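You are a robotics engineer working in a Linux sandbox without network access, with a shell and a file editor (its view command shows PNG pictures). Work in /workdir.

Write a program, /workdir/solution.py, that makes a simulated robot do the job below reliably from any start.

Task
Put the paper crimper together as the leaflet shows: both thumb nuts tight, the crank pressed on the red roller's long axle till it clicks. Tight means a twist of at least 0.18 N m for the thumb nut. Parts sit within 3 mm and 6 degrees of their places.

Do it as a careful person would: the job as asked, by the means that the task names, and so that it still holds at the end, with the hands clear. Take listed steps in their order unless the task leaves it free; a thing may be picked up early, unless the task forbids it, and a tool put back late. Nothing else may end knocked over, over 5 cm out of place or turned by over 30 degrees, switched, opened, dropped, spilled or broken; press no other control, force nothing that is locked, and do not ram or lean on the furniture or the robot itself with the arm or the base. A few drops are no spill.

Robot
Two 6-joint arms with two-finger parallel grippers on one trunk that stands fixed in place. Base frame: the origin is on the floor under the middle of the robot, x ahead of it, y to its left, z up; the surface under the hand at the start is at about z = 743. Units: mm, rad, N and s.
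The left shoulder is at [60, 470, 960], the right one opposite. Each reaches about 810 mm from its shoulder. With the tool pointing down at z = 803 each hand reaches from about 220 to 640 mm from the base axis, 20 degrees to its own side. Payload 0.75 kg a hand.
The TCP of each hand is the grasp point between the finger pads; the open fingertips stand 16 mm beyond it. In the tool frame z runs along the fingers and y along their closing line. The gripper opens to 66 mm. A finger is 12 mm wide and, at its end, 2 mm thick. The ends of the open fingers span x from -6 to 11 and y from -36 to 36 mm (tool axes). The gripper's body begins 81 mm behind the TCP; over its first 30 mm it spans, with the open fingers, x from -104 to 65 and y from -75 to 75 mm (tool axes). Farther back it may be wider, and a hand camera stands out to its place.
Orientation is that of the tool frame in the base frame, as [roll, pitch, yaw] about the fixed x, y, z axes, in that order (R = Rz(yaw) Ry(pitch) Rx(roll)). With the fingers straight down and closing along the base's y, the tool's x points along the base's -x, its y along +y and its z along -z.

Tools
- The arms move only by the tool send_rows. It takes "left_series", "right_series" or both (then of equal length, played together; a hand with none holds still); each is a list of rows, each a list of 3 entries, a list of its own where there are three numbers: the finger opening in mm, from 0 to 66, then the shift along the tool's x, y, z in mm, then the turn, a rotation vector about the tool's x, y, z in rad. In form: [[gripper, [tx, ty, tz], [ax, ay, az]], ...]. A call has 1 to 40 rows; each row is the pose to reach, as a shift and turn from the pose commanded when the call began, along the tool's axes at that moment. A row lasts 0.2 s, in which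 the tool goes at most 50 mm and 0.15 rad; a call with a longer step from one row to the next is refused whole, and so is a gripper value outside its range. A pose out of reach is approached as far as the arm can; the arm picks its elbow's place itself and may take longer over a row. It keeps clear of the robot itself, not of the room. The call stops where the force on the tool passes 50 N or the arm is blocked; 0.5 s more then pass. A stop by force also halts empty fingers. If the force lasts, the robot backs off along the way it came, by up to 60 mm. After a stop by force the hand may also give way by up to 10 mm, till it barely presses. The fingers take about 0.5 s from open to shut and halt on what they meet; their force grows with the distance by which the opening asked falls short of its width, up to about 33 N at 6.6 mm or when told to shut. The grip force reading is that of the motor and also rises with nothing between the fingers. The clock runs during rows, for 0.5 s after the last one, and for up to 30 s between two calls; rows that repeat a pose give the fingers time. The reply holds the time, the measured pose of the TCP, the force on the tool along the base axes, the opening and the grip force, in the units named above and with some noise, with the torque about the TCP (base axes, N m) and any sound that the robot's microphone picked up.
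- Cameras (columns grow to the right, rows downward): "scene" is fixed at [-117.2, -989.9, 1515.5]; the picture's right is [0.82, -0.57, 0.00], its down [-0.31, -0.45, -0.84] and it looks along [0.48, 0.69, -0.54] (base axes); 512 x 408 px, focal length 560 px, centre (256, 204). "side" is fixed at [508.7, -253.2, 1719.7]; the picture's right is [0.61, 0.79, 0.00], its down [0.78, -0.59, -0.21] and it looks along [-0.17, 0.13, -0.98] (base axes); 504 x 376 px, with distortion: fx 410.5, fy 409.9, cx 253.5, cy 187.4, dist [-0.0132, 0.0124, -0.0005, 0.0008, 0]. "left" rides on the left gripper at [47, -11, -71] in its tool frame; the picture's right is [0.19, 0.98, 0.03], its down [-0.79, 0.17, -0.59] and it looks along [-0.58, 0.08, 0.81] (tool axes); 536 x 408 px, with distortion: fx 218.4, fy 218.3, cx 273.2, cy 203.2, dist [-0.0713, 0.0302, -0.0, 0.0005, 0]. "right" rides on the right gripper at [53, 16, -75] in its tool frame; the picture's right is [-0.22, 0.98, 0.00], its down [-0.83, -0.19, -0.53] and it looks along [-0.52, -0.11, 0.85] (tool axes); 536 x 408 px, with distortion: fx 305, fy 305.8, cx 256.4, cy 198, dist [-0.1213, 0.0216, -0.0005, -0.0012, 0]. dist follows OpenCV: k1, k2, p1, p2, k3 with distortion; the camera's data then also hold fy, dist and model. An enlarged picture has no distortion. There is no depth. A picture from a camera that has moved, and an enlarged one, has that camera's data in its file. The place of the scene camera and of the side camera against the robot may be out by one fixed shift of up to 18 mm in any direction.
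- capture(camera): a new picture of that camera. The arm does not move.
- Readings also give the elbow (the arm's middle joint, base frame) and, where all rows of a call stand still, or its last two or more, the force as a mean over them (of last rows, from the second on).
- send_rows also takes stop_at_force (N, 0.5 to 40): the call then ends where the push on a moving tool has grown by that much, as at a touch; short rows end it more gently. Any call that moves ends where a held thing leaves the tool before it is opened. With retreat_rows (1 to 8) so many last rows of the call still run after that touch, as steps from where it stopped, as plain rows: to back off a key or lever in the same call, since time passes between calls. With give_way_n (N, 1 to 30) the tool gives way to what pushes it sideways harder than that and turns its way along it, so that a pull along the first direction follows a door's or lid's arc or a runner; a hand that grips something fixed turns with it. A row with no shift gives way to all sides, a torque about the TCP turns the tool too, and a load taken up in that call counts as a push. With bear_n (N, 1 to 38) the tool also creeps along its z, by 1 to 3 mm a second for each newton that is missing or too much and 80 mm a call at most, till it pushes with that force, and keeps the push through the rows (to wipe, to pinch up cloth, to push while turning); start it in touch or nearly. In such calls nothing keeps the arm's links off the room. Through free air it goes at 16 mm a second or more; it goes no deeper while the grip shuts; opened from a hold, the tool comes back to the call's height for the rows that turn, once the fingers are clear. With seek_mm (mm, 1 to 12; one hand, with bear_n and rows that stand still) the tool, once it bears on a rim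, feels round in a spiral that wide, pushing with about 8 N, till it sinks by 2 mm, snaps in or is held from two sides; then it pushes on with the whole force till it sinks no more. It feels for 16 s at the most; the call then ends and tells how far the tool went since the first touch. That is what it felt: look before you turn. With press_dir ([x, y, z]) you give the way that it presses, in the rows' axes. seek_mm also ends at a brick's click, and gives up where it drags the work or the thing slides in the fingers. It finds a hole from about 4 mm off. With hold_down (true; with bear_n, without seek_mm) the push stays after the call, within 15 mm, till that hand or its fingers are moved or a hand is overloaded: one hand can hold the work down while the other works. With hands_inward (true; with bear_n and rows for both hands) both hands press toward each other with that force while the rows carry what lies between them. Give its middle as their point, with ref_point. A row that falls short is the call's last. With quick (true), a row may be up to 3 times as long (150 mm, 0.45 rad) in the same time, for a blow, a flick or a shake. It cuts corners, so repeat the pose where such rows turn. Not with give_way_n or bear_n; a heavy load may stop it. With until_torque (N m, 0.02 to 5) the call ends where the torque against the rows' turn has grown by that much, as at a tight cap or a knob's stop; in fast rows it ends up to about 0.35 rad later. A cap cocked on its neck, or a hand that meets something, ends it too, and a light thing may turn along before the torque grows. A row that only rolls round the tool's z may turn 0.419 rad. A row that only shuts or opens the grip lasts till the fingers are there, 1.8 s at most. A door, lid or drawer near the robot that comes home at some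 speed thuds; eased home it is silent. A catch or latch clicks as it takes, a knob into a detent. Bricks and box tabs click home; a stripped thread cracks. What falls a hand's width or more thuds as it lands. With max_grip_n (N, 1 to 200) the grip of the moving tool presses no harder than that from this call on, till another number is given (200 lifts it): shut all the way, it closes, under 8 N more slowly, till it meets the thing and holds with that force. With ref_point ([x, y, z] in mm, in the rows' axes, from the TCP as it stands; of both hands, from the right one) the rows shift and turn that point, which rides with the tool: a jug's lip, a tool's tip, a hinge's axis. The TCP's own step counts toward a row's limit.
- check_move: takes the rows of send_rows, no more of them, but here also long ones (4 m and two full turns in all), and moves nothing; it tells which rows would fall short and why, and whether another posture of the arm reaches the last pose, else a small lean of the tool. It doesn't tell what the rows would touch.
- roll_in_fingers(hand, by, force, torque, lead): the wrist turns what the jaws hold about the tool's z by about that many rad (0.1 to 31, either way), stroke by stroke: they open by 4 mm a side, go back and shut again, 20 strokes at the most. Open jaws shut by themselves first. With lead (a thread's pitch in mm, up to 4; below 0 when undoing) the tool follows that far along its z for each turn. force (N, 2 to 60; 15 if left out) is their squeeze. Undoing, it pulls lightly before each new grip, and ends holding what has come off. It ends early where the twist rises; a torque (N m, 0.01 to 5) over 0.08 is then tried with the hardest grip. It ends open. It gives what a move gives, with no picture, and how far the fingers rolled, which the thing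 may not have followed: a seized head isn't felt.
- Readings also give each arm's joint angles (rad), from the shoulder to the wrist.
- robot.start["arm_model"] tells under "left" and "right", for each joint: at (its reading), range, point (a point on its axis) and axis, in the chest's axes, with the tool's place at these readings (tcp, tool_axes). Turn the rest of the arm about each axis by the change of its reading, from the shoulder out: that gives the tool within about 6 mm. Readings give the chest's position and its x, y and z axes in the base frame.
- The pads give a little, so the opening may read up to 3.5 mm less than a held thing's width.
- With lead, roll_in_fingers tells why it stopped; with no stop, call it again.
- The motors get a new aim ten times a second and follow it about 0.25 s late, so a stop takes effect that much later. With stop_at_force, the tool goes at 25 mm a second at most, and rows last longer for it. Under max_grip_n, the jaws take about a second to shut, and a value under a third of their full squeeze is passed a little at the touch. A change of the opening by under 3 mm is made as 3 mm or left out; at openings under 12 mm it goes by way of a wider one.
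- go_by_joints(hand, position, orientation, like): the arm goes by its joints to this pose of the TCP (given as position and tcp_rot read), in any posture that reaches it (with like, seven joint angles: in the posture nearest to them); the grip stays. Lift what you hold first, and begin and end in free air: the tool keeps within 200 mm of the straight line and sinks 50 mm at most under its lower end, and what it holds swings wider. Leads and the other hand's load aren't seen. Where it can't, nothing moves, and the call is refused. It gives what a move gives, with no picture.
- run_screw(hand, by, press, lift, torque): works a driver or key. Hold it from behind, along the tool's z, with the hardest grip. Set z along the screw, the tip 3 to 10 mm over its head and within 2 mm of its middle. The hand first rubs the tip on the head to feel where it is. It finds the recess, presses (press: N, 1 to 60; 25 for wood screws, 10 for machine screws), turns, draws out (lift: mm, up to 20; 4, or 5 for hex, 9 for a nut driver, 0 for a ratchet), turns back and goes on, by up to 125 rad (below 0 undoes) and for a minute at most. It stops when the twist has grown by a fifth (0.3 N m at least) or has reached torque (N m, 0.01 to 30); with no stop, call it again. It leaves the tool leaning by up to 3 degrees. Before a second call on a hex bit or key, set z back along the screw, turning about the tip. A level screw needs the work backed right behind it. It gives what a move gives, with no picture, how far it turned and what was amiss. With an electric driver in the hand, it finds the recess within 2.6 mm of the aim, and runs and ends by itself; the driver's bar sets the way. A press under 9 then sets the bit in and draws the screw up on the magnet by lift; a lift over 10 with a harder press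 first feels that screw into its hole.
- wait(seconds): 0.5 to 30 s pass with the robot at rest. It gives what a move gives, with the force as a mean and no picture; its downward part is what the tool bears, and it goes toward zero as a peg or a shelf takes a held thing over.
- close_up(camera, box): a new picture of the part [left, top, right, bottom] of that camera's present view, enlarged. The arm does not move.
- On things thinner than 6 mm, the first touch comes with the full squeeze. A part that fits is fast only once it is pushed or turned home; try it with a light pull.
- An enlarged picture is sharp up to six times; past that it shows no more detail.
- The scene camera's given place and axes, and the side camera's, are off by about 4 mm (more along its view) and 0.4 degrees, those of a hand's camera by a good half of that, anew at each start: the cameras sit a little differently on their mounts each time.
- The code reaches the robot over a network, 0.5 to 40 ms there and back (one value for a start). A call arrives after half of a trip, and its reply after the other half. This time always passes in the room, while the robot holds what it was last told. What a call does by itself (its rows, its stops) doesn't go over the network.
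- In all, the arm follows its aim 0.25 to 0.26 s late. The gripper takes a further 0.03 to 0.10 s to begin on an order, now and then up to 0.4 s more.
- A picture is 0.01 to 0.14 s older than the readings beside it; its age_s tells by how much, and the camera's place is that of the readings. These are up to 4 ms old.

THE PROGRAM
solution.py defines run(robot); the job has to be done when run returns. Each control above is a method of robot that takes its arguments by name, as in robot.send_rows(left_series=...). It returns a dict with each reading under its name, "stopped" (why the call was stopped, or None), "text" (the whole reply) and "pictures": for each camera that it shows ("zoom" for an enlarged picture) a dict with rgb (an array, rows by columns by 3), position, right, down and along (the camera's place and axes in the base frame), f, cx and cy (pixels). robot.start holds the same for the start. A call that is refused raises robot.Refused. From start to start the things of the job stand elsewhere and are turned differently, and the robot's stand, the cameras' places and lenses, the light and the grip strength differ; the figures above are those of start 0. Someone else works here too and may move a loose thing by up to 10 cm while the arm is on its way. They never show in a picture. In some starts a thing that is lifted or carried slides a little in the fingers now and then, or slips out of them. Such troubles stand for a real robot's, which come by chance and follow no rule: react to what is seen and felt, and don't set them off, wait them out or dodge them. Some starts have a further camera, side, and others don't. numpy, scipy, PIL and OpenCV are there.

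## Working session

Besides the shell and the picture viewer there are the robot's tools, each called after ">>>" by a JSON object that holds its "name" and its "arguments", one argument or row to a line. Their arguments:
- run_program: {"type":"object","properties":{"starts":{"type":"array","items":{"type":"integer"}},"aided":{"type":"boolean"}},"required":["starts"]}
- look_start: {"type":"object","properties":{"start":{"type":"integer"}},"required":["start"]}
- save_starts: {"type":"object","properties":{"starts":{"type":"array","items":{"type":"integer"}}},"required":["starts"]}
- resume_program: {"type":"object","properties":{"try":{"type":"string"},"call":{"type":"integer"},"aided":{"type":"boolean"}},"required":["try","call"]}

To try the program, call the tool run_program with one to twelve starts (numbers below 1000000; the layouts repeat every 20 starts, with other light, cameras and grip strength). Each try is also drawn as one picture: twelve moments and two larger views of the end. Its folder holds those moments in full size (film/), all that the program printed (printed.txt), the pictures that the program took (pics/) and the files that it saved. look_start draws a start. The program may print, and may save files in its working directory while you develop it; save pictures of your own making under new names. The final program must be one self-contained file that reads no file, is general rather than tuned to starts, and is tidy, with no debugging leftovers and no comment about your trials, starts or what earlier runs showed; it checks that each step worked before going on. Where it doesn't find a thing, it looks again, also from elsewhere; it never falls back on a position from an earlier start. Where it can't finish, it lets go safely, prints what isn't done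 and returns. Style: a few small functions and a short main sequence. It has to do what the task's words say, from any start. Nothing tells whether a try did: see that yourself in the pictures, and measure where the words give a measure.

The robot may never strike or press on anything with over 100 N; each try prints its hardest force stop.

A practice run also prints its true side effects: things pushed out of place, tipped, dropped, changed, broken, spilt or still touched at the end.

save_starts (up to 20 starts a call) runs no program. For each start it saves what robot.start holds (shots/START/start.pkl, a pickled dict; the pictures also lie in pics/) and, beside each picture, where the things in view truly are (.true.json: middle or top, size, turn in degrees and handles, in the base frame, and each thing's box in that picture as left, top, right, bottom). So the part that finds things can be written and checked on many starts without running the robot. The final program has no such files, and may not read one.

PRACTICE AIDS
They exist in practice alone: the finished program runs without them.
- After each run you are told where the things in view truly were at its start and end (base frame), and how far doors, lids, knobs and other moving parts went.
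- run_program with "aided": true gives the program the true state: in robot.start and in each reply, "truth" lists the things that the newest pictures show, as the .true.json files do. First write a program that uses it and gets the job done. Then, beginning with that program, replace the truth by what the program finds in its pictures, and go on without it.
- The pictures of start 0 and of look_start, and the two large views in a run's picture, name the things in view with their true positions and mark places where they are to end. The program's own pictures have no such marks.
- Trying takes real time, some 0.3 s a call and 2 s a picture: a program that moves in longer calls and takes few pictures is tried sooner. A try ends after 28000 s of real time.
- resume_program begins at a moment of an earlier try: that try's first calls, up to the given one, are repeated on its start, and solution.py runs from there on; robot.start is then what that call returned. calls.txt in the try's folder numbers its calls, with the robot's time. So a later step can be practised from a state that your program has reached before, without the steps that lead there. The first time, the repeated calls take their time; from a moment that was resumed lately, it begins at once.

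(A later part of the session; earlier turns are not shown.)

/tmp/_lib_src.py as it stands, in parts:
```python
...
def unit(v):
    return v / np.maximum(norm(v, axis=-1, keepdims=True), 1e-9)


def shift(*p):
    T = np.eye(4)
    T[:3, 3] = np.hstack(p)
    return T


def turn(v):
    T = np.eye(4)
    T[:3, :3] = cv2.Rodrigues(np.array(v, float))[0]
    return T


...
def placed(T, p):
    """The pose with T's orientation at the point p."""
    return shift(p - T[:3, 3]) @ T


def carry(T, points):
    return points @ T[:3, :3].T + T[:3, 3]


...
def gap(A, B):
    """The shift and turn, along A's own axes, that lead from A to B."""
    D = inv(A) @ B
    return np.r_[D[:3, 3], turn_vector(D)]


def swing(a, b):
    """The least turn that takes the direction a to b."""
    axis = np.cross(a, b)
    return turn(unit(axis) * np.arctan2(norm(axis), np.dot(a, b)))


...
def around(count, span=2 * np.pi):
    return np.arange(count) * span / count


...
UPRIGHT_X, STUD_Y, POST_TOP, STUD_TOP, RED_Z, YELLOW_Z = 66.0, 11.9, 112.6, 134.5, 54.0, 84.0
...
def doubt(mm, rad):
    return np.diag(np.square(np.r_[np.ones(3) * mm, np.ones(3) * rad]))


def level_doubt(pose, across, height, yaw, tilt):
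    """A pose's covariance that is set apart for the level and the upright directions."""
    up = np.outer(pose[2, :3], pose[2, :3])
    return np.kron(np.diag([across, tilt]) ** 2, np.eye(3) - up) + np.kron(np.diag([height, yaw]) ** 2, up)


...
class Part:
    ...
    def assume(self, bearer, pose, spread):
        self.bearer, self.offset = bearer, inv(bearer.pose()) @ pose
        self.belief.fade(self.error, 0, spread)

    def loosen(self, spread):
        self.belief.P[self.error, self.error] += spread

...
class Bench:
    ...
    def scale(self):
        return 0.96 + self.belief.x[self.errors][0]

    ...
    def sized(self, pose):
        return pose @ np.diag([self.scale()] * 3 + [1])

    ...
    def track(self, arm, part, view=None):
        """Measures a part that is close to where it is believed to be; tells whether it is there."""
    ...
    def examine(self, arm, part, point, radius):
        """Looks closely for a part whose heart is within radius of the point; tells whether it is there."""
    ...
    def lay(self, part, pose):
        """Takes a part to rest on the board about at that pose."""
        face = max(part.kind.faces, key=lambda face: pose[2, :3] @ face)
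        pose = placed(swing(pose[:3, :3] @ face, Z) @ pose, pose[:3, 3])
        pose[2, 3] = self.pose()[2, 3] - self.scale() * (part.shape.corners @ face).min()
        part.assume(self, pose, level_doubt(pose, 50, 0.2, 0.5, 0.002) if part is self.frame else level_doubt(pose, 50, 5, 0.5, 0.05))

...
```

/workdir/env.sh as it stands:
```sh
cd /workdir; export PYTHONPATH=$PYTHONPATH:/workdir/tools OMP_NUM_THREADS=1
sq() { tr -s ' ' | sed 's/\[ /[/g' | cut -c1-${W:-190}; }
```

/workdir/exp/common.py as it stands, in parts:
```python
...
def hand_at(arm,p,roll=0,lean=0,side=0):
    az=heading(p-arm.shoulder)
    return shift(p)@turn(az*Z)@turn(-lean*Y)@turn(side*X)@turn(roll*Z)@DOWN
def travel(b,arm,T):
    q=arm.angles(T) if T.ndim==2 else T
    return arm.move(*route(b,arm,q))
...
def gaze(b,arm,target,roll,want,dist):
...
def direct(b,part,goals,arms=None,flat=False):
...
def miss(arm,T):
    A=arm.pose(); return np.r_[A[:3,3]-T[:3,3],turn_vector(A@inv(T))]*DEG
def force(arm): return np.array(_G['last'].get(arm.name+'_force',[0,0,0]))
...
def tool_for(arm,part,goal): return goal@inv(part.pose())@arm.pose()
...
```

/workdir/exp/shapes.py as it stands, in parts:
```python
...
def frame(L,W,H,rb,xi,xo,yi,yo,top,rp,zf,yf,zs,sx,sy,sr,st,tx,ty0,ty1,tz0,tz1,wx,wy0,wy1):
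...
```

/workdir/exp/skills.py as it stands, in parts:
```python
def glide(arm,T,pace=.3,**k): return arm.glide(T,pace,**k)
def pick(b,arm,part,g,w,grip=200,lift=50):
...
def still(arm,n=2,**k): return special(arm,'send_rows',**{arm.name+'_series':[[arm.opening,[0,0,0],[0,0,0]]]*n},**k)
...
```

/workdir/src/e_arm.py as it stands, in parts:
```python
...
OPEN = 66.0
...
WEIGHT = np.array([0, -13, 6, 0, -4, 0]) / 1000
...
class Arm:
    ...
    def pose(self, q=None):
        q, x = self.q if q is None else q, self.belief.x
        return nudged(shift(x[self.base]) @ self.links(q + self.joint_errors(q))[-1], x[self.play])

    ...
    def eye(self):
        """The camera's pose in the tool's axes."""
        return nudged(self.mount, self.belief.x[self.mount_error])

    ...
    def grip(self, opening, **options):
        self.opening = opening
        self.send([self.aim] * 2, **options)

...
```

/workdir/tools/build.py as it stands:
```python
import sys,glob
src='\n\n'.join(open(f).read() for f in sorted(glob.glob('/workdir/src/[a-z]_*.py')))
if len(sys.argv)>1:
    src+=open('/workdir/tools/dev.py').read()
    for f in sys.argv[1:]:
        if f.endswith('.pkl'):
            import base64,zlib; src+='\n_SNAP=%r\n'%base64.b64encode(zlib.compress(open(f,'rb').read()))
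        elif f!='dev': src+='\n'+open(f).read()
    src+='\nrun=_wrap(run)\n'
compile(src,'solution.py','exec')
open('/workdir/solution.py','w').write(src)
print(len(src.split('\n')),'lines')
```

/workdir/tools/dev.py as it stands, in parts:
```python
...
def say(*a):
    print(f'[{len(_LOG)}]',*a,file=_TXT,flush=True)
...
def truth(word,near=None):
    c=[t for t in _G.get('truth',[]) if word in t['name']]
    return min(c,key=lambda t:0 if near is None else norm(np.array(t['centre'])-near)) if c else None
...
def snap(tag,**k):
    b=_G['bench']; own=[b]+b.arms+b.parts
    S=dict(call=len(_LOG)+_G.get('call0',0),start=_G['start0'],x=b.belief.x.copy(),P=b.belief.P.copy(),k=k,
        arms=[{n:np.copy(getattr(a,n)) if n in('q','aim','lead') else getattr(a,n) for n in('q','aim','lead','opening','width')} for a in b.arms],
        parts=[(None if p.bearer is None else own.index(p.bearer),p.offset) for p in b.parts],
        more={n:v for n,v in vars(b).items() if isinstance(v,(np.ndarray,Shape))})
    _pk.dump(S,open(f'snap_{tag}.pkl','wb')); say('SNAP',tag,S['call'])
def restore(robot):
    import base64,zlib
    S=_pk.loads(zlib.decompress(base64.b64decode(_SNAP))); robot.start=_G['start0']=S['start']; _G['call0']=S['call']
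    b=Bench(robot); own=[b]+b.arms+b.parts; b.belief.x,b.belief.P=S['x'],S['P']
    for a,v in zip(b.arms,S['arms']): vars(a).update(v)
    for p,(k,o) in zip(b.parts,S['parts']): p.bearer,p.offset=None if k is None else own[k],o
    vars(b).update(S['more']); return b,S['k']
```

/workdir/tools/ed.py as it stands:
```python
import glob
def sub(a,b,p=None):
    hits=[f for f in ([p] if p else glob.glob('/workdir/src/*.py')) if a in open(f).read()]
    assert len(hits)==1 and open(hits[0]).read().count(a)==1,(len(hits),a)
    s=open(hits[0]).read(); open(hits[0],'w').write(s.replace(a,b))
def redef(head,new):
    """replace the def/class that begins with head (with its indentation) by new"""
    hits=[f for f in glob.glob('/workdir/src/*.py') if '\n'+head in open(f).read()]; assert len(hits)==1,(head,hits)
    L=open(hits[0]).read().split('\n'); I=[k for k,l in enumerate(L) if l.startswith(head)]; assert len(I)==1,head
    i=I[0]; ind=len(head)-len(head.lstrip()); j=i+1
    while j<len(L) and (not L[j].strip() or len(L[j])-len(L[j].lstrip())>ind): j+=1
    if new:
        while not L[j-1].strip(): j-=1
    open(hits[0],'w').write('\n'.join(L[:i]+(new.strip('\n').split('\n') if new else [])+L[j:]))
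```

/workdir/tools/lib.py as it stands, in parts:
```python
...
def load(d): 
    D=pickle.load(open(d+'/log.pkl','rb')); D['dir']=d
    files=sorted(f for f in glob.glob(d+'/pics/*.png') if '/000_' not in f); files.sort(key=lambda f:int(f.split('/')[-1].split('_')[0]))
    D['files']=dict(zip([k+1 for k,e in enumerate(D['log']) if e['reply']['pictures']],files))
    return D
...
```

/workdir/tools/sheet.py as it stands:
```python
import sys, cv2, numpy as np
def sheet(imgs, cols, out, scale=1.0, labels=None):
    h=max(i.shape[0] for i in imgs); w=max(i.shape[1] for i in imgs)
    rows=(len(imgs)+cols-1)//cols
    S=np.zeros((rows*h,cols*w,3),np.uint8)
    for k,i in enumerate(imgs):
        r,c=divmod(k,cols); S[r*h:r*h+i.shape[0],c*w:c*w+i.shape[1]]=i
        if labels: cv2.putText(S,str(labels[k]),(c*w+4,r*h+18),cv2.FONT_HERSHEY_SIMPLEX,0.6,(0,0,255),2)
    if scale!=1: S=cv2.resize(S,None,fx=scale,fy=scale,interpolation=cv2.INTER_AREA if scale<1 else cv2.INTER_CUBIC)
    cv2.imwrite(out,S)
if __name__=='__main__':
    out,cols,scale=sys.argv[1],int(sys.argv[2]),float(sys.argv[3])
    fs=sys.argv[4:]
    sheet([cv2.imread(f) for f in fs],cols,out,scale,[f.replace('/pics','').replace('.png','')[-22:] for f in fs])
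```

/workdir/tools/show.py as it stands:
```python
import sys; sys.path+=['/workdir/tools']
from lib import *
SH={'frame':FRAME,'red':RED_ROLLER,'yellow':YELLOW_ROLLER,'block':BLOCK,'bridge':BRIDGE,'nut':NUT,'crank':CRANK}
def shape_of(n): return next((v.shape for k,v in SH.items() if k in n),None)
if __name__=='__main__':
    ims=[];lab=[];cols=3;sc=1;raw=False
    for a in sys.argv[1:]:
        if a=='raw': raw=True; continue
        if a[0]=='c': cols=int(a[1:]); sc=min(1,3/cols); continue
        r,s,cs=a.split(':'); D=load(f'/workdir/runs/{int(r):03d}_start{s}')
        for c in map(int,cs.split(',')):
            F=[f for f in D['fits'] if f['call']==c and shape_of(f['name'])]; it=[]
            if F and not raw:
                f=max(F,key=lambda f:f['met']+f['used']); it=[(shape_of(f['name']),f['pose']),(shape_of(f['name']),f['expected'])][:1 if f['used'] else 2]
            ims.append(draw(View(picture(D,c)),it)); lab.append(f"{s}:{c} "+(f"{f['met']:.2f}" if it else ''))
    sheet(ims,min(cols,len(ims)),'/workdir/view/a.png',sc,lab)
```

```bash
. /workdir/env.sh; ls runs | tail -2; cat > tools/lg <<'E'
#!/bin/bash
# lg RUN START [from] [to]
cat /workdir/runs/$(printf %03d $1)_*start$2/log.txt | tr -s ' ' | sed 's/\[ /[/g; s/ \]/]/g; s/\(\.[0-9][0-9]\)[0-9]\+/\1/g' | awk -F'[][]' -v a=${3:-0} -v b=${4:-99999} '/^\[[0-9]+\]/{n=$2} n>=a&&n<=b' | cut -c1-${W:-170}
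E
tools/lg 14 47 | grep -v "saw.*chi [0-9] "
```

```text
013_start47
014_start47
[1] send_rows stopped in row 1 (right hand): the force on the tool changed by as much as was asked; the commanded pose now lies on the row's line, as far along as the too
[2] stroke 0 2.39 0.03 [0.2 -3. 3.] ([404.0, -115.0, 885.0], 27.0) ([393.0, -53.0, 820.0], 90.0) 271.5
[5] saw first nut met 0.76 shown 1.00 chi 10 off [0.48 -1.07 2.44 0.04 -0.22 0.34] s 0.94
[5] gap [0.03 -0.07 6.23]
[5] miss [-2.55 3.54 2.22 -1.52 0.23 -0.]
[6] miss [-0.71 -1.4 -6.07 -0.37 0.48 -0.37]
[8] stroke 1 2.39 -0.01 [1.1 1.7 -1.] ([403.0, -116.0, 882.0], 111.0) ([392.0, -54.0, 820.0], 89.0) 280.8
[11] gap [0.34 -2.49 5.66]
[11] miss [-0.85 -0.23 -5.84 -0.62 0.65 0.]
[12] miss [-0.61 -0.18 -1.86 -0.19 0.41 -0.]
[14] stroke 2 2.40 0.01 [3.7 3.6 -0.2] ([402.0, -117.0, 881.0], -164.0) ([392.0, -54.0, 820.0], 89.0) 290.1
[17] gap [0.12 -2.71 5.06]
[17] miss [0.03 -0.85 -1.55 -0.49 0.13 -0.]
[18] miss [-0.07 -1.22 -1.51 -0.34 0.17 -0.03]
[20] stroke 3 2.39 -0.07 [4.8 4.5 1.1] ([402.0, -117.0, 880.0], -78.0) ([392.0, -55.0, 820.0], 89.0) 299.4
[23] gap [0.16 -3.02 4.59]
[23] miss [-1.38 0.53 -0.38 -0.12 0.21 -0.]
[24] miss [-0.41 1.07 0.54 0.23 0.03 -0.]
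[26] stroke 4 2.39 0.06 [5.5 5.1 -0.3] ([401.0, -118.0, 879.0], 10.0) ([391.0, -55.0, 820.0], 88.0) 308.7
[29] saw first nut met 0.70 shown 1.00 chi 17 off [-0.72 -1.43 -1.08 -0.02 -0.08 1.54] s 0.94
[29] gap [-0.01 -3.36 3.89]
[29] miss [-0.26 -0.45 0.39 -0.3 -0.08 -0.]
[31] stroke 5 2.39 0.05 [0.7 2. -2.] ([401.0, -118.0, 879.0], 98.0) ([392.0, -56.0, 820.0], 89.0) 317.0
[34] saw first nut met 0.75 shown 1.00 chi 19 off [-0.03 -1.59 -1.19 -0.14 -0.2 4.87] s 0.94
[34] gap [-0.01 -3.66 3.01]
[34] miss [0.14 0.17 0.97 -0.22 -0.23 -0.]
[36] stroke 6 2.39 0.01 [-0.5 1. -2.5] ([401.0, -119.0, 878.0], -176.0) ([391.0, -56.0, 820.0], 88.0) 325.4
[39] saw first nut met 0.75 shown 1.00 chi 26 off [-0.14 -1.84 -0.87 0.03 -0.32 -5.23] s 0.94
[39] gap [-0.03 -3.95 2.43]
[39] miss [0.58 0.74 1.82 -0.19 -0.22 0.]
[40] miss [0.39 0.41 0.75 -0.01 -0.2 -0.01]
[42] send_rows stopped in row 12 (right hand): the torque grew by the amount asked; the commanded pose is now the measured one
[42] stroke 7 1.75 -0.07 [-1.7 -1.9 2.1] ([401.0, -120.0, 877.0], -37.0) ([392.0, -57.0, 820.0], 88.0) 334.6
[45] gap [0.37 -5.93 1.78]
[45] miss [-1.68 1.74 0.77 -0.17 -0.06 0.]
[46] miss [0.65 -2.18 -4.08 0.32 0.15 1.75]
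[48] tighten -2.40 0.06 0.21 ([401.0, -121.0, 877.0], -40.0) ([392.0, -58.0, 820.0], 88.0)
[49] tighten -2.31 0.06 0.32 ([401.0, -121.0, 877.0], -46.0) ([392.0, -58.0, 820.0], 88.0)
[50] tighten -2.22 0.07 0.37 ([401.0, -121.0, 877.0], -51.0) ([392.0, -58.0, 820.0], 88.0)
[51] tighten -2.13 0.08 0.43 ([400.0, -121.0, 877.0], -56.0) ([392.0, -59.0, 820.0], 88.0)
[52] tighten -2.04 0.09 0.5 ([400.0, -121.0, 877.0], -59.0) ([392.0, -59.0, 820.0], 88.0)
[53] tighten -1.92 0.07 0.34 ([396.0, -120.0, 877.0], -64.0) ([391.0, -56.0, 820.0], 84.0)
[54] tighten -1.83 0.08 0.44 ([396.0, -120.0, 877.0], -66.0) ([391.0, -56.0, 820.0], 84.0)
[55] tighten -1.70 0.05 0.18 ([396.0, -120.0, 877.0], -66.0) ([391.0, -56.0, 820.0], 84.0)
[56] tighten -1.64 0.10 0.6 ([396.0, -120.0, 877.0], -68.0) ([391.0, -56.0, 820.0], 84.0)
[57] tighten -1.52 0.07 0.32 ([396.0, -119.0, 877.0], -69.0) ([392.0, -56.0, 820.0], 84.0)
[58] tighten -1.40 0.06 0.18 ([397.0, -119.0, 877.0], -69.0) ([392.0, -56.0, 820.0], 84.0)
[59] tighten -1.32 0.07 0.37 ([397.0, -117.0, 877.0], -73.0) ([397.0, -54.0, 820.0], 80.0)
[60] tighten -1.22 0.07 0.46 ([393.0, -113.0, 877.0], -78.0) ([398.0, -50.0, 820.0], 75.0)
[61] tighten -1.13 0.08 0.4 ([393.0, -112.0, 877.0], -84.0) ([402.0, -50.0, 820.0], 71.0)
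[62] undo -1.12 0.04 0.17 ([393.0, -112.0, 877.0], -84.0) ([402.0, -50.0, 820.0], 71.0)
[63] undo -1.13 0.01 -0.15 ([394.0, -113.0, 877.0], -83.0) ([403.0, -50.0, 820.0], 72.0)
[64] undo -1.17 0.00 -0.26 ([396.0, -115.0, 877.0], -82.0) ([404.0, -52.0, 820.0], 73.0)
[65] undo -1.21 0.00 -0.25 ([398.0, -117.0, 877.0], -80.0) ([404.0, -54.0, 820.0], 75.0)
[66] undo -1.25 0.00 -0.26 ([399.0, -117.0, 877.0], -78.0) ([403.0, -54.0, 820.0], 76.0)
[67] undo -1.27 -0.00 -0.43 ([400.0, -118.0, 877.0], -77.0) ([402.0, -55.0, 820.0], 77.0)
[68] undo -1.31 -0.01 -0.4 ([400.0, -119.0, 877.0], -75.0) ([401.0, -56.0, 820.0], 79.0)
[69] undo -1.35 -0.01 -0.37 ([400.0, -120.0, 877.0], -72.0) ([399.0, -56.0, 820.0], 80.0)
[70] send_rows stopped in row 5 (right hand): the torque grew by the amount asked; the commanded pose is now the measured one
[70] again -0.11 ([395.0, -115.0, 877.0], -76.0)
[74] SNAP nuts 312
[74] plan crank left cost 1.86 room [20. 1.93] [-0.46 0.97 1.18 -0.08 0.78 -2.88] [-0.8 1.03 0.91 -0.25 1.12 -2.03]
[74] plan crank left cost 1.86 room [20. 1.93] [-0.46 0.97 1.18 -0.08 0.78 -2.88] [-0.8 1.03 0.91 -0.25 1.12 -2.03]
[76] saw crank met 0.62 shown 1.00 chi 24 off [0.28 0.79 -1.76 0.64 2.87 -0.86] s 0.93
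[81] down 0 [0.22 -0.04 0.56 -0.2 -0.08 0.] [-6.4 2.6 3.3] [2.74 -9.81 16.88 12.64 -13.14 -10.65]
[82] grip 15.8 of 16.92 33.0
[84] lifted 15.8 [2. -0.7 -4.4]
[85] in hand [2. 0.19 -5.1 -1.23 -5.08 0.05]
[87] saw crank met 0.74 shown 0.16 chi 10 off [-0.58 -0.54 1.73 -1.84 -1.64 -0.16] s 0.93
[90] at 38 [40.22 -1.08 1.75 -0.44 -0.39 0.14] [-6.5 5.4 1.7]
[91] at 28 [29.93 -0.56 -0.07 0.07 -0.66 0.19] [-5.5 5.7 0.7]
[92] saw crank met 0.70 shown 0.15 chi 16 off [-0.04 -0.34 1.06 -1.38 1.01 1.57] s 0.94
[95] at 22 [24.2 -1.32 -0.41 -0.39 -0.53 -0.23] [-6.4 5.4 1.3]
[96] at 19 [21.41 -0.57 -0.03 -0.27 -0.52 -0.33] [-6.4 5.8 0.4]
[96] SNAP crank 334
[97] in 15 [16.86 -0.25 -0.8 -0.21 -0.37 -0.01] [-6.5 6.7 1.5] ([407.0, 62.0, 807.0], 167.0) ([397.0, -51.0, 820.0], 77.0) ([399.0, -42.0, 807.0], -13.0)
[98] in 11 [16.21 -2.42 -1.1 -0.09 -0.58 0.23] [-8. 8.7 2.] ([409.0, 61.0, 807.0], 167.0) ([397.0, -51.0, 820.0], 77.0) ([399.0, -43.0, 807.0], -13.0)
[99] in 7 [16.25 -3.9 -1.71 0.14 -0.73 0.61] [-8.4 11.6 2.7] ([411.0, 60.0, 807.0], 167.0) ([397.0, -51.0, 820.0], 77.0) ([399.0, -43.0, 807.0], -13.0)
[100] in 3 [14.8 -6.75 -2.37 -0.13 -0.83 0.59] [-8.5 12.9 3.3] ([413.0, 58.0, 806.0], 167.0) ([398.0, -53.0, 820.0], 76.0) ([400.0, -45.0, 807.0], -14.0)
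[101] in -1 [14.51 -7.29 -2.19 0.04 -0.93 0.7] [-6.8 12.4 3.9] ([413.0, 58.0, 806.0], 168.0) ([398.0, -54.0, 820.0], 76.0) ([400.0, -45.0, 807.0], -14.0)
[102] in -6 [11.65 -10.88 -2.52 -0.21 -0.9 1.19] [-7.4 12.5 2.] ([416.0, 54.0, 806.0], 168.0) ([400.0, -57.0, 820.0], 75.0) ([402.0, -48.0, 807.0], -15.0)
[103] in -12 [2.41 -8.28 -2.92 -0.14 -0.92 0.88] [-6.4 10.4 1.3] ([412.0, 46.0, 805.0], 168.0) ([397.0, -66.0, 820.0], 76.0) ([399.0, -57.0, 807.0], -14.0)
[104] in -20 [-1.26 -10.51 -3.21 -0.07 -1.11 1.14] [-7. 13.8 1.4] ([413.0, 41.0, 805.0], 168.0) ([397.0, -69.0, 820.0], 75.0) ([399.0, -61.0, 807.0], -15.0)
[105] MISSED crank by left met 0.00 shown 0.00
[106] MISSED frame by left met 0.15 shown 0.21
[106] cpu 3.64
```

```bash
. /workdir/env.sh; python tools/show.py 14:47:78,83,87,92,94,106
```

```text
(no output)
```

View /workdir/view/a.png

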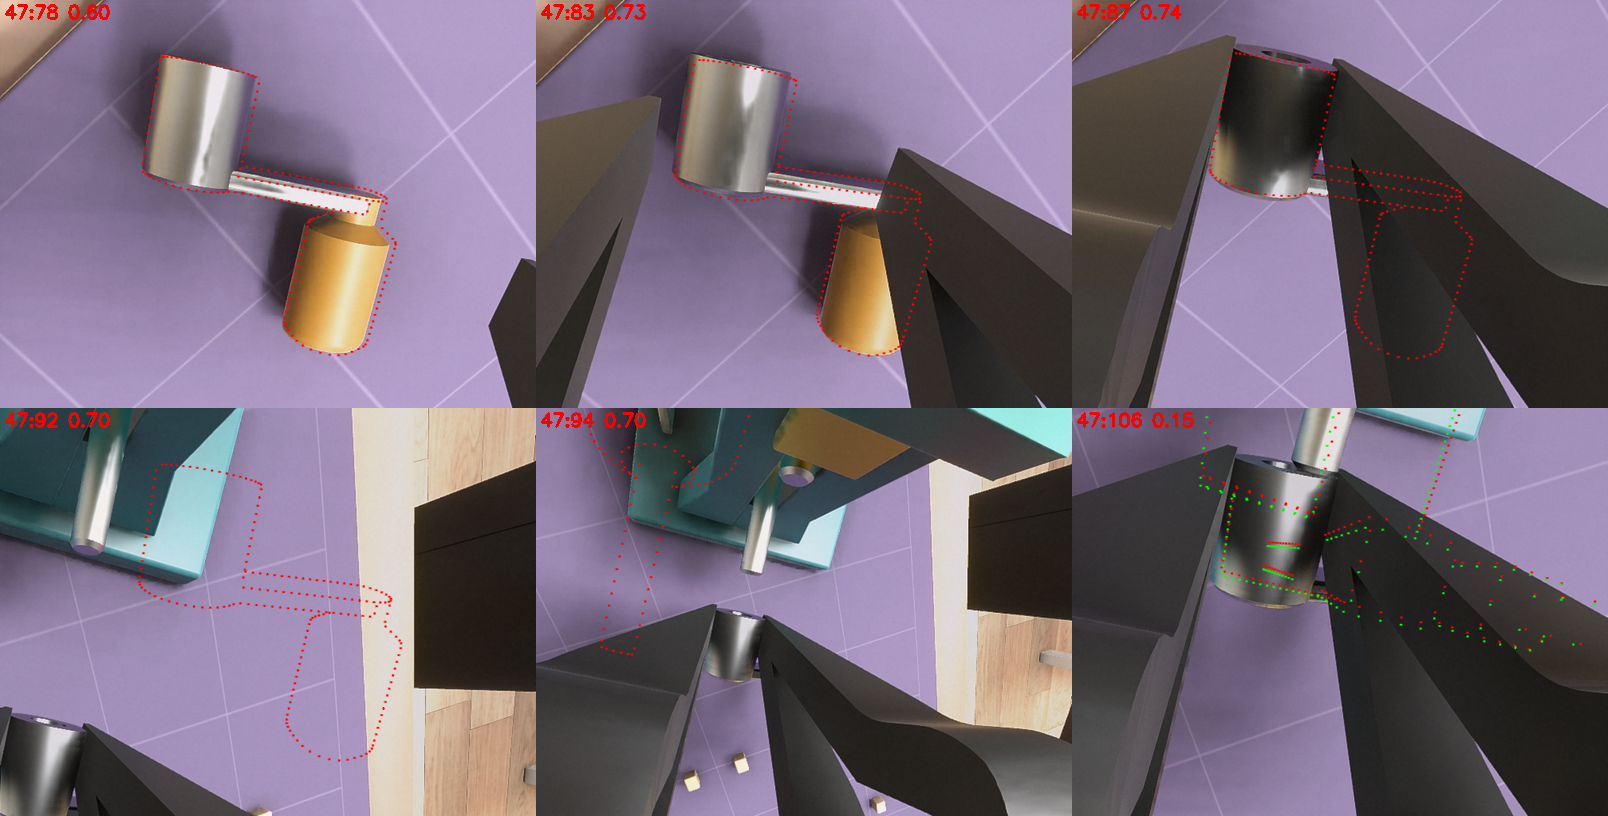

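```bash
. /workdir/env.sh; ls runs/014_start47/pics | head -8; python - <<'E'
from ed import *
sub("D['files']=dict(zip([k+1 for k,e in enumerate(D['log']) if e['reply']['pictures']],files))","D['files']=dict(zip([k+1 for k,e in enumerate(D['log']) if e['reply']['pictures']][::-1],files[::-1]))",'tools/lib.py')
sub("for a in sys.argv[1:]:\n        if a=='raw': raw=True; continue","raw='raw' in sys.argv\n    for a in sys.argv[1:]:\n        if a=='raw': continue",'tools/show.py')
E
python tools/show.py 14:47:83,85,92,93,94,105
```

```text
270_zoom.json
270_zoom.png
276_zoom.json
276_zoom.png
282_zoom.json
282_zoom.png
289_zoom.json
289_zoom.png
```

View /workdir/view/a.png

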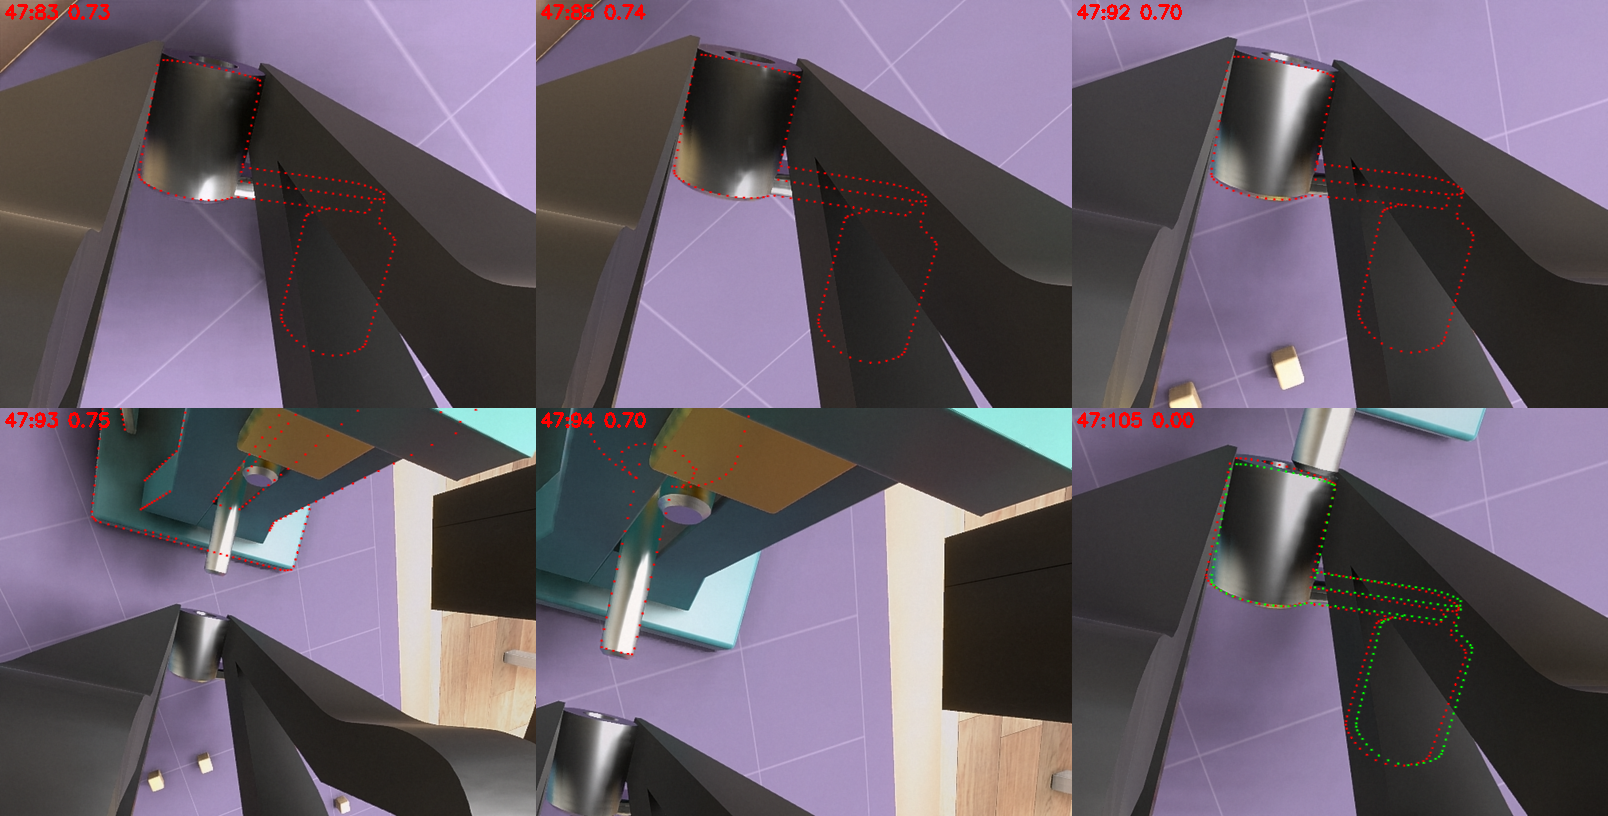

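```bash
. /workdir/env.sh; head -2 runs/014_start47/calls.txt | cut -c1-100; wc -l runs/014_start47/calls.txt; cat > exp/e9.py <<'E'
def tr(word): t=truth(word); return t and (t['centre'],t['yaw'],t['tilt'])
def peek(b,arm,p):
    x,P=b.belief.x.copy(),b.belief.P.copy(); b.track(arm,p); b.belief.x,b.belief.P=x,P
def run(robot):
    b,k=restore(robot); s=b.scale(); F=b.frame.pose(); arm=b.left; p=b.crank; o=b.right; arm.lead=WEIGHT.copy()
    for roll,want in((0,(0,0)),(1.5,(.3,.3)),(-1.5,(.3,-.3)),(2.6,(.2,0))):
        if gaze(b,arm,p.pose()[:3,3],roll,want,200): b.track(arm,p)
    goals=[F@shift(88*s,0,RED_Z*s)@turn(a*X) for a in around(24)]
    _,g,w,goal=direct(b,p,goals,[arm]); seat=inv(F)@goal
    t=b.track; b.track=lambda a,q: t(a,q) if q.bearer is not a else True
    pick(b,arm,p,g,w); b.track=t
    P=inv(arm.pose())@p.pose(); say('y',P[1,3],P[1,0]); P=placed(swing(P[:3,0],unit(P[:3,0]*(1,0,1)))@P,P[:3,3]*(1,0,1)); p.assume(arm,arm.pose()@P,doubt(.5,.01))
    peek(b,arm,p)
    goal=lambda h: b.frame.pose()@shift(h*X)@seat
    err=lambda: gap(b.frame.pose()@placed(np.eye(4),seat[:3,3]),p.pose()@inv(placed(seat,0*Z)))*DEG
    top=carry(b.sized(b.frame.pose()),np.array([-30,0,POST_TOP+8.2])); T=hand_at(o,top,0,.15)@shift(-16*Z)
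    o.opening=0; travel(b,o,shift(30*Z)@T); b.track(o,b.frame); glide(o,shift(10*Z)@T); glide(o,shift(-2*Z)@T,free=False)
    still(o,8,bear_n=25,hold_down=True,press_dir=(-o.pose()[2,:3]).tolist()); say('holder',miss(o,T),_G['last']['text'][-200:])
    travel(b,arm,tool_for(arm,p,goal(55))); b.frame.loosen(level_doubt(F,2,0,.02,0)); b.track(arm,b.frame); b.red.loosen(doubt(1,.003)); b.track(arm,b.red)
    for h in(38,28,22,19):
        glide(arm,tool_for(arm,p,goal(h)),.15); say('at',h,err(),force(arm),force(o))
        if h==28: peek(b,arm,p); b.track(arm,b.frame); b.track(arm,b.red)
    snap('crank',seat=seat)
    for h in(15,11):
        glide(arm,tool_for(arm,p,goal(h)),.1,free=False); say('in',h,err(),force(arm),tr('crank'),tr('frame'),tr('red'))
    d=((inv(arm.pose())@b.frame.pose())[:3,:3]@-X).tolist()
    still(arm,bear_n=12,seek_mm=5,press_dir=d); say('sought',err(),force(o),tr('crank'),tr('frame'),tr('red')); peek(b,arm,p)
    for f in(16,20,25,32):
        if 'click' in _G['last']['text']: break
        still(arm,10,bear_n=f,press_dir=d); say('pushed',f,err(),force(o),tr('crank'),tr('frame'),tr('red'))
    peek(b,arm,p); peek(b,arm,b.frame)
E
python tools/build.py exp/common.py exp/skills.py exp/e9.py runs/014_start47/snap_nuts.pkl
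```

```text
1 2.8 s send_rows
2 5.7 s send_rows
344 runs/014_start47/calls.txt
1105 lines
```

>>> {"name": "resume_program", "arguments": {
  "try": "014_start47",
  "call": 312,
  "aided": true
}}

```text
start 47: the program ran to its end; ended at 443 s after 43 calls; force stops 0; side effects: crimper bridge is still touched; picture: runs/015_start47/film.png
truly, at the start (base frame, mm): crimper frame middle [525.0, 29.0, 820.0], turned 91.0 degrees; red fluted roller middle [338.0, 153.0, 770.0], turned 20.0 degrees; yellow fluted roller middle [418.0, 184.0, 770.0], turned 14.0 degrees; bearing block middle [449.0, -179.0, 768.0], turned -170.0 degrees; bearing block middle [522.0, -150.0, 768.0], turned -101.0 degrees; top bridge middle [595.0, -228.0, 767.0], turned 109.0 degrees; thumb nut middle [590.0, -108.0, 763.0], turned -47.0 degrees; thumb nut middle [366.0, -192.0, 763.0], turned -155.0 degrees; hand crank middle [523.0, 211.0, 765.0], turned -128.0 degrees; purple project board middle [475.0, -35.0, 756.0], turned -75.0 degrees
truly, at the end (base frame, mm): crimper frame middle [400.0, -119.0, 820.0], turned 75.0 degrees; red fluted roller middle [402.0, -110.0, 807.0], turned -15.0 degrees; yellow fluted roller middle [400.0, -119.0, 835.0], turned -15.0 degrees; bearing block middle [384.0, -179.0, 850.0], turned 75.0 degrees; top bridge middle [401.0, -118.0, 867.0], turned 75.0 degrees; thumb nut middle [590.0, -108.0, 763.0], turned -47.0 degrees; thumb nut middle [395.0, -182.0, 877.0], turned -78.0 degrees; hand crank middle [533.0, 188.0, 765.0], turned -121.0 degrees; purple project board middle [476.0, -35.0, 756.0], turned -75.0 degrees; crimper leaflet middle [820.0, -67.0, 880.0], turned -76.0 degrees
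```

```bash
. /workdir/env.sh; W=330 tools/lg 15 47
```

```text
[2] saw crank met 0.71 shown 1.00 chi 27 off [-1.82 -0.05 1.28 2.84 5.33 -0.96] s 0.94
[4] saw crank met 0.66 shown 1.00 chi 16 off [-0.1 0.34 0.14 -0.77 -0.87 -0.94] s 0.94
[6] saw crank met 0.56 shown 1.00 chi 16 off [1.03 -0.95 -0.33 -1.62 -0.76 1.33] s 0.94
[8] saw crank met 0.70 shown 1.00 chi 13 off [0.44 -1.08 -0.58 -0.16 0.18 0.68] s 0.94
[8] plan crank left cost 1.89 room [20. 1.94] [-0.44 0.95 1.24 -0.17 0.7 -2.79] [-0.81 1.03 0.91 -0.25 1.11 -2.04]
[10] saw crank met 0.63 shown 1.00 chi 7 off [-0.35 -0.72 -0.13 0.15 0.46 0.38] s 0.94
[12] saw crank met 0.65 shown 0.71 chi 9 off [0.29 -0.12 -0.75 -0.02 -0.06 0.39] s 0.94
[15] down 0 [-0.12 -0.84 0.47 0.33 0.2 -0.42] [-7.4 2.7 4.1] [4.4 -10.43 20.61 12.02 -14.59 -5.48]
[16] grip 15.8 of 16.93 32.5
[17] lifted 15.8 [1.7 -0.6 -5.2]
[17] in hand [1.5 -1.68 -2.29 0.01 0.21 0.61]
[17] y -1.67 0.01
[18] saw crank met 0.82 shown 0.19 chi 24 off [-1.25 -0.86 2.53 -0.85 -3.13 -0.23] s 0.94
[20] saw frame met 0.85 shown 0.30 chi 1 off [-0.03 0.29 -0.64 0.09 0.01 -0.02] s 0.94
[23] send_rows t 411.0 [-8.3 -9.2 27.1] w 0.0
[23] holder [1.08 0.73 1.41 0.91 -0.89 -0.11] 90.1, -321.2, 1193.0]
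right joints allow a turn about the tool's z of: [2.96, -2.96]
chest position: [-0.4, -0.1, 959.9]
chest axes: [[1.0, 0.0, 0.00], [0.0, 1.0, 0.00], [-0.00, -0.00, 1.0]]
[24] send_rows stopped in row 5 (left hand): the held thing left the tool; the commanded pose is now the measured one
[25] saw frame met 0.87 shown 0.16 chi 2 off [1.85 -0.44 -0.34 -0.21 0.12 0.57] s 0.94
[26] MISSED red roller by left met 0.00 shown 0.00
[27] at 38 [43.66 -0.62 -1.2 -0.52 -0.81 0.54] [-3. 3.6 1.7] [-5.7 -6.4 27.2]
[28] at 28 [30.17 0. -0.83 -0.21 -0.19 0.76] [-6.4 6. 1.1] [-6.3 -6.3 26.2]
[29] MISSED crank by left met 0.00 shown 0.00
[30] saw frame met 0.69 shown 0.22 chi 14 off [1.3 -0.27 -0.61 0.21 -0.24 -0.32] s 0.94
[31] saw red roller met 0.74 shown 0.12 chi 0 off [-0.68 0.11 -0.43 0.01 0.08 0.13] s 0.94
[32] at 22 [23.91 -0.7 -0.69 0.05 -0.5 -0.04] [-6.1 6.4 0.2] [-7. -7. 24.8]
[33] at 19 [19.21 -0.76 0.15 -0.22 -0.2 -0.09] [-5.6 6.4 1.5] [-7.6 -8.9 27.]
[33] SNAP crank 345
[34] in 15 [18.59 -1.7 -0.15 -0.15 -0.19 0.19] [-6.5 8.2 1.1] ([533.0, 188.0, 765.0], -121.0, 90) ([399.0, -50.0, 820.0], 77.0, 0) ([400.0, -41.0, 807.0], -13.0, 90)
[35] in 11 [17.1 -4.81 -0.15 -0.14 -0.16 0.81] [-5.2 6.9 0.3] ([533.0, 188.0, 765.0], -121.0, 90) ([399.0, -50.0, 820.0], 77.0, 0) ([400.0, -41.0, 807.0], -13.0, 90)
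[36] send_rows the left tool went since the first touch: [1.2, 4.1, 1.0]|stops so far: 1|stopped in row 2 (left hand): the arm was blocked (hand on something outside); the commanded pose is now the measured one
[36] send_rows t 436.6 [4.2 -4.3 -0.6] w 0.0
[36] sought [10.81 -6.35 1.74 -1.9 -2.74 5.35] [-1.8 -0.1 5.9] ([533.0, 188.0, 765.0], -121.0, 90) ([400.0, -50.0, 820.0], 77.0, 0) ([402.0, -41.0, 807.0], -13.0, 90)
[37] MISSED crank by left met 0.00 shown 0.00
[38] send_rows stops so far: 1
[38] send_rows t 439.2 [-8.1 17.6 3.] w 0.0
[38] pushed 16 [-0.72 -28.81 2.63 -2.44 -3.1 6.94] [1.7 0.5 1.8] ([533.0, 188.0, 765.0], -121.0, 90) ([409.0, -66.0, 820.0], 70.0, 0) ([412.0, -58.0, 807.0], -19.0, 90)
[39] send_rows left hand out of reach, approached as far as the arm can: row 8 (row 8: the arm would meet the robot's body; short by 0.0 mm and 0.0 rad)|stops so far: 1
[39] send_rows t 441.4 [-9.5 16.9 3.] w 0.0
[39] pushed 20 [-55.21 -25.67 1.4 -2.18 -2.52 6.8] [2. 0.1 -0.1] ([533.0, 188.0, 765.0], -121.0, 90) ([400.0, -118.0, 820.0], 75.0, 0) ([402.0, -110.0, 807.0], -15.0, 90)
[40] send_rows left hand out of reach, approached as far as the arm can: row 1 (row 1: the arm would meet the robot's body; short by 0.0 mm and 0.0 rad)|stops so far: 1
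[40] send_rows t 442.1 [-9.2 17.8 3.2] w 0.0
[40] pushed 25 [-55.21 -25.66 1.38 -2.12 -2.63 6.67] [2.5 0.1 1.4] ([533.0, 188.0, 765.0], -121.0, 90) ([400.0, -118.0, 820.0], 75.0, 0) ([402.0, -110.0, 807.0], -15.0, 90)
[41] send_rows left hand out of reach, approached as far as the arm can: row 1 (row 1: the arm would meet the robot's body; short by 0.0 mm and 0.0 rad)|stops so far: 1
[41] send_rows t 442.9 [-9.1 17.2 3.4] w 0.0
[41] pushed 32 [-55.31 -25.68 1.38 -2.12 -2.63 6.67] [1.4 -0.5 1.2] ([533.0, 188.0, 765.0], -121.0, 90) ([400.0, -119.0, 820.0], 75.0, 0) ([402.0, -110.0, 807.0], -15.0, 90)
[42] MISSED crank by left met 0.00 shown 0.00
[43] MISSED frame by left met 0.05 shown 0.07
[43] cpu 2.62
```

```bash
. /workdir/env.sh; cat > exp/e9.py <<'E'
def tr(word): t=truth(word); return t and (t['centre'],t['yaw'],t['tilt'])
def peek(b,arm,p):
    x,P=b.belief.x.copy(),b.belief.P.copy(); b.track(arm,p); b.belief.x,b.belief.P=x,P
def run(robot):
    b,k=restore(robot); s=b.scale(); F=b.frame.pose(); arm=b.left; p=b.crank; o=b.right; arm.lead=WEIGHT.copy()
    for roll,want in((0,(0,0)),(1.5,(.3,.3)),(-1.5,(.3,-.3)),(2.6,(.2,0))):
        if gaze(b,arm,p.pose()[:3,3],roll,want,200): b.track(arm,p)
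    goals=[F@shift(88*s,0,RED_Z*s)@turn(a*X) for a in around(24)]
    for n in range(3):
        _,g,w,goal=direct(b,p,goals,[arm]); seat=inv(F)@goal
        t=b.track; b.track=lambda a,q: t(a,q) if q.bearer is not a else True
        pick(b,arm,p,g,w); b.track=t
        P=inv(arm.pose())@p.pose(); say('y',P[1,3],P[1,0]); P=placed(swing(P[:3,0],unit(P[:3,0]*(1,0,1)))@P,P[:3,3]*(1,0,1)); p.assume(arm,arm.pose()@P,doubt(.5,.01))
        peek(b,arm,p)
        goal=lambda h: b.frame.pose()@shift(h*X)@seat
        err=lambda: gap(b.frame.pose()@placed(np.eye(4),seat[:3,3]),p.pose()@inv(placed(seat,0*Z)))*DEG
        if n==0:
            top=carry(b.sized(b.frame.pose()),np.array([-30,0,POST_TOP+8.2])); T=hand_at(o,top,0,.15)@shift(-16*Z)
            o.opening=0; travel(b,o,shift(30*Z)@T); b.track(o,b.frame); glide(o,shift(10*Z)@T); glide(o,shift(-2*Z)@T,free=False)
            still(o,8,bear_n=25,hold_down=True,press_dir=(-o.pose()[2,:3]).tolist())
        if travel(b,arm,tool_for(arm,p,goal(55))): break
        say('lost at',p.pose()[:3,3]); b.lay(p,p.pose()); arm.grip(OPEN); gaze(b,arm,p.pose()[:3,3],0,(0,0),250); b.examine(arm,p,p.pose()[:3,3],80)
    b.frame.loosen(level_doubt(F,2,0,.02,0)); b.track(arm,b.frame); b.red.loosen(doubt(1,.003)); b.track(arm,b.red)
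    for h in(38,28,22,19):
        glide(arm,tool_for(arm,p,goal(h)),.15); say('at',h,err(),force(arm),force(o))
        if h==28: peek(b,arm,p); b.track(arm,b.frame); b.track(arm,b.red)
    snap('crank',seat=seat)
    for h in(15,11):
        glide(arm,tool_for(arm,p,goal(h)),.1,free=False); say('in',h,err(),force(arm),tr('crank'),tr('frame'),tr('red'))
    d=((inv(arm.pose())@b.frame.pose())[:3,:3]@-X).tolist()
    still(arm,bear_n=12,seek_mm=5,press_dir=d); say('sought',err(),force(o),tr('crank'),tr('frame'),tr('red'))
    for f in(16,20,25,32):
        if 'click' in _G['last']['text'] or err()[0]<-10: break
        still(arm,6,bear_n=f,press_dir=d); say('pushed',f,err(),force(o),tr('crank'),tr('frame'),tr('red'))
    peek(b,arm,p); peek(b,arm,b.frame)
E
python tools/build.py exp/common.py exp/skills.py exp/e9.py runs/014_start47/snap_nuts.pkl
```

```text
1109 lines
```

>>> {"name": "resume_program", "arguments": {
  "try": "014_start47",
  "call": 312,
  "aided": true
}}

```text
start 47: the program ran to its end; ended at 435 s after 42 calls; force stops 0; side effects: crimper bridge is still touched; crimper crank is still touched; picture: runs/016_start47/film.png
truly, at the start (base frame, mm): crimper frame middle [525.0, 29.0, 820.0], turned 91.0 degrees; red fluted roller middle [338.0, 153.0, 770.0], turned 20.0 degrees; yellow fluted roller middle [418.0, 184.0, 770.0], turned 14.0 degrees; bearing block middle [449.0, -179.0, 768.0], turned -170.0 degrees; bearing block middle [522.0, -150.0, 768.0], turned -101.0 degrees; top bridge middle [595.0, -228.0, 767.0], turned 109.0 degrees; thumb nut middle [590.0, -108.0, 763.0], turned -47.0 degrees; thumb nut middle [366.0, -192.0, 763.0], turned -155.0 degrees; hand crank middle [523.0, 211.0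, 765.0], turned -128.0 degrees; purple project board middle [475.0, -35.0, 756.0], turned -75.0 degrees
truly, at the end (base frame, mm): crimper frame middle [414.0, -57.0, 820.0], turned 69.0 degrees; red fluted roller middle [418.0, -48.0, 808.0], turned -20.0 degrees; yellow fluted roller middle [414.0, -56.0, 836.0], turned -16.0 degrees; bearing block middle [392.0, -115.0, 850.0], turned 69.0 degrees; top bridge middle [415.0, -57.0, 867.0], turned 69.0 degrees; thumb nut middle [590.0, -108.0, 763.0], turned -47.0 degrees; thumb nut middle [403.0, -119.0, 877.0], turned -84.0 degrees; hand crank middle [434.0, 41.0, 808.0], turned 162.0 degrees; purple project board middle [476.0, -35.0, 756.0], turned -75.0 degrees; crimper leaflet middle [820.0, -67.0, 880.0], turned -76.0 degrees
```

```bash
. /workdir/env.sh; W=260 tools/lg 16 47 17 | grep -v "saw.*chi [0-9] "
```

```text
[17] lifted 15.8 [1.7 -0.6 -5.2]
[17] in hand [1.77 -1.15 -1.66 0.08 0.02 0.25]
[17] y -1.15 0.00
[18] saw crank met 0.86 shown 0.19 chi 29 off [-1.55 -0.91 2.28 -0.32 -3.48 -0.56] s 0.94
[23] send_rows t 411.1 [-8.1 -8.6 24.8] w 0.0
[27] at 38 [42.27 -1.98 1.3 -0.01 -0.47 0.11] [-5.4 5.8 1.1] [-7.1 -7.4 24.3]
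[28] at 28 [29.07 -0.3 0.7 -0.15 -0.35 0.2] [-6.9 6.4 -0.4] [-5.9 -7.8 28.4]
[31] saw red roller met 0.78 shown 0.12 chi 11 off [1.08 -0.15 -0.67 0.01 0.13 0.23] s 0.94
[32] at 22 [22.43 -0.59 -0.2 -0.11 -0.16 0.09] [-6.6 6.4 1.] [-5. -7.8 27.9]
[33] at 19 [19.83 -0.13 -0. -0.1 -0.14 0.2] [-7.3 6.7 1.] [-5.4 -6.7 26.5]
[33] SNAP crank 345
[34] in 15 [15.89 -0.67 0.18 -0.03 -0.12 0.3] [-6.9 7.2 1.9] ([408.0, 63.0, 808.0], 167.0, 87) ([399.0, -50.0, 820.0], 77.0, 0) ([401.0, -41.0, 807.0], -13.0, 90)
[35] in 11 [15.37 -1.55 0.32 0.2 -0.4 0.24] [-8.9 12.8 4.] ([409.0, 62.0, 808.0], 167.0, 86) ([399.0, -50.0, 820.0], 77.0, 0) ([401.0, -41.0, 807.0], -13.0, 90)
[36] send_rows the left tool went since the first touch: [-0.6, -14.7, 1.0]|heard: snap|stopped in row 2 (left hand): it sank and bears again, or is held from two sides; the commanded pose is now the measured one
[36] send_rows t 428.3 [-6. 4.8 -2.8] w 15.8
[36] sought [0.23 -4.49 1.38 -1.17 4.53 -0.49] [-7.4 -9. 24.1] ([409.0, 47.0, 808.0], 166.0, 89) ([402.0, -50.0, 820.0], 76.0, 0) ([404.0, -41.0, 808.0], -13.0, 89)
[37] send_rows t 430.1 [-13.3 23.4 2.1] w 16.0
[37] pushed 16 [0.74 -12.5 1.52 -1.02 3.49 -2.27] [-5. -8. 28.7] ([418.0, 46.0, 808.0], 164.0, 89) ([406.0, -51.0, 820.0], 74.0, 0) ([409.0, -42.0, 808.0], -15.0, 89)
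[38] send_rows heard: pop
[38] send_rows t 431.9 [-13.5 28.6 3.4] w 16.0
[38] pushed 20 [1.07 -20.55 1.62 -1.19 2.85 -1.84] [-3.5 -7.9 24.4] ([425.0, 45.0, 808.0], 164.0, 89) ([410.0, -53.0, 820.0], 72.0, 0) ([413.0, -45.0, 808.0], -18.0, 89)
[39] send_rows left hand out of reach, approached as far as the arm can: row 6 (row 6: the arm would meet the robot's body; short by 0.0 mm and 0.0 rad)
[39] send_rows t 433.6 [-12.7 34. 5.] w 16.1
[39] pushed 25 [-0.65 -28.9 1.72 -1.52 2.48 -2.05] [-5.2 -10.2 27.7] ([434.0, 41.0, 808.0], 162.0, 89) ([414.0, -57.0, 820.0], 69.0, 0) ([418.0, -48.0, 808.0], -20.0, 89)
[40] send_rows left hand out of reach, approached as far as the arm can: row 1 (row 1: the arm would meet the robot's body; short by 0.0 mm and 0.0 rad)
[40] send_rows t 434.4 [-10.4 31.9 3.9] w 16.1
[40] pushed 32 [-0.7 -29.12 1.72 -1.52 2.48 -1.94] [-4.5 -10.3 29.] ([434.0, 41.0, 808.0], 162.0, 89) ([414.0, -57.0, 820.0], 69.0, 0) ([418.0, -48.0, 808.0], -20.0, 89)
[41] MISSED crank by left met 0.41 shown 0.19
[42] MISSED frame by left met 0.02 shown 0.23
[42] cpu 2.75
```

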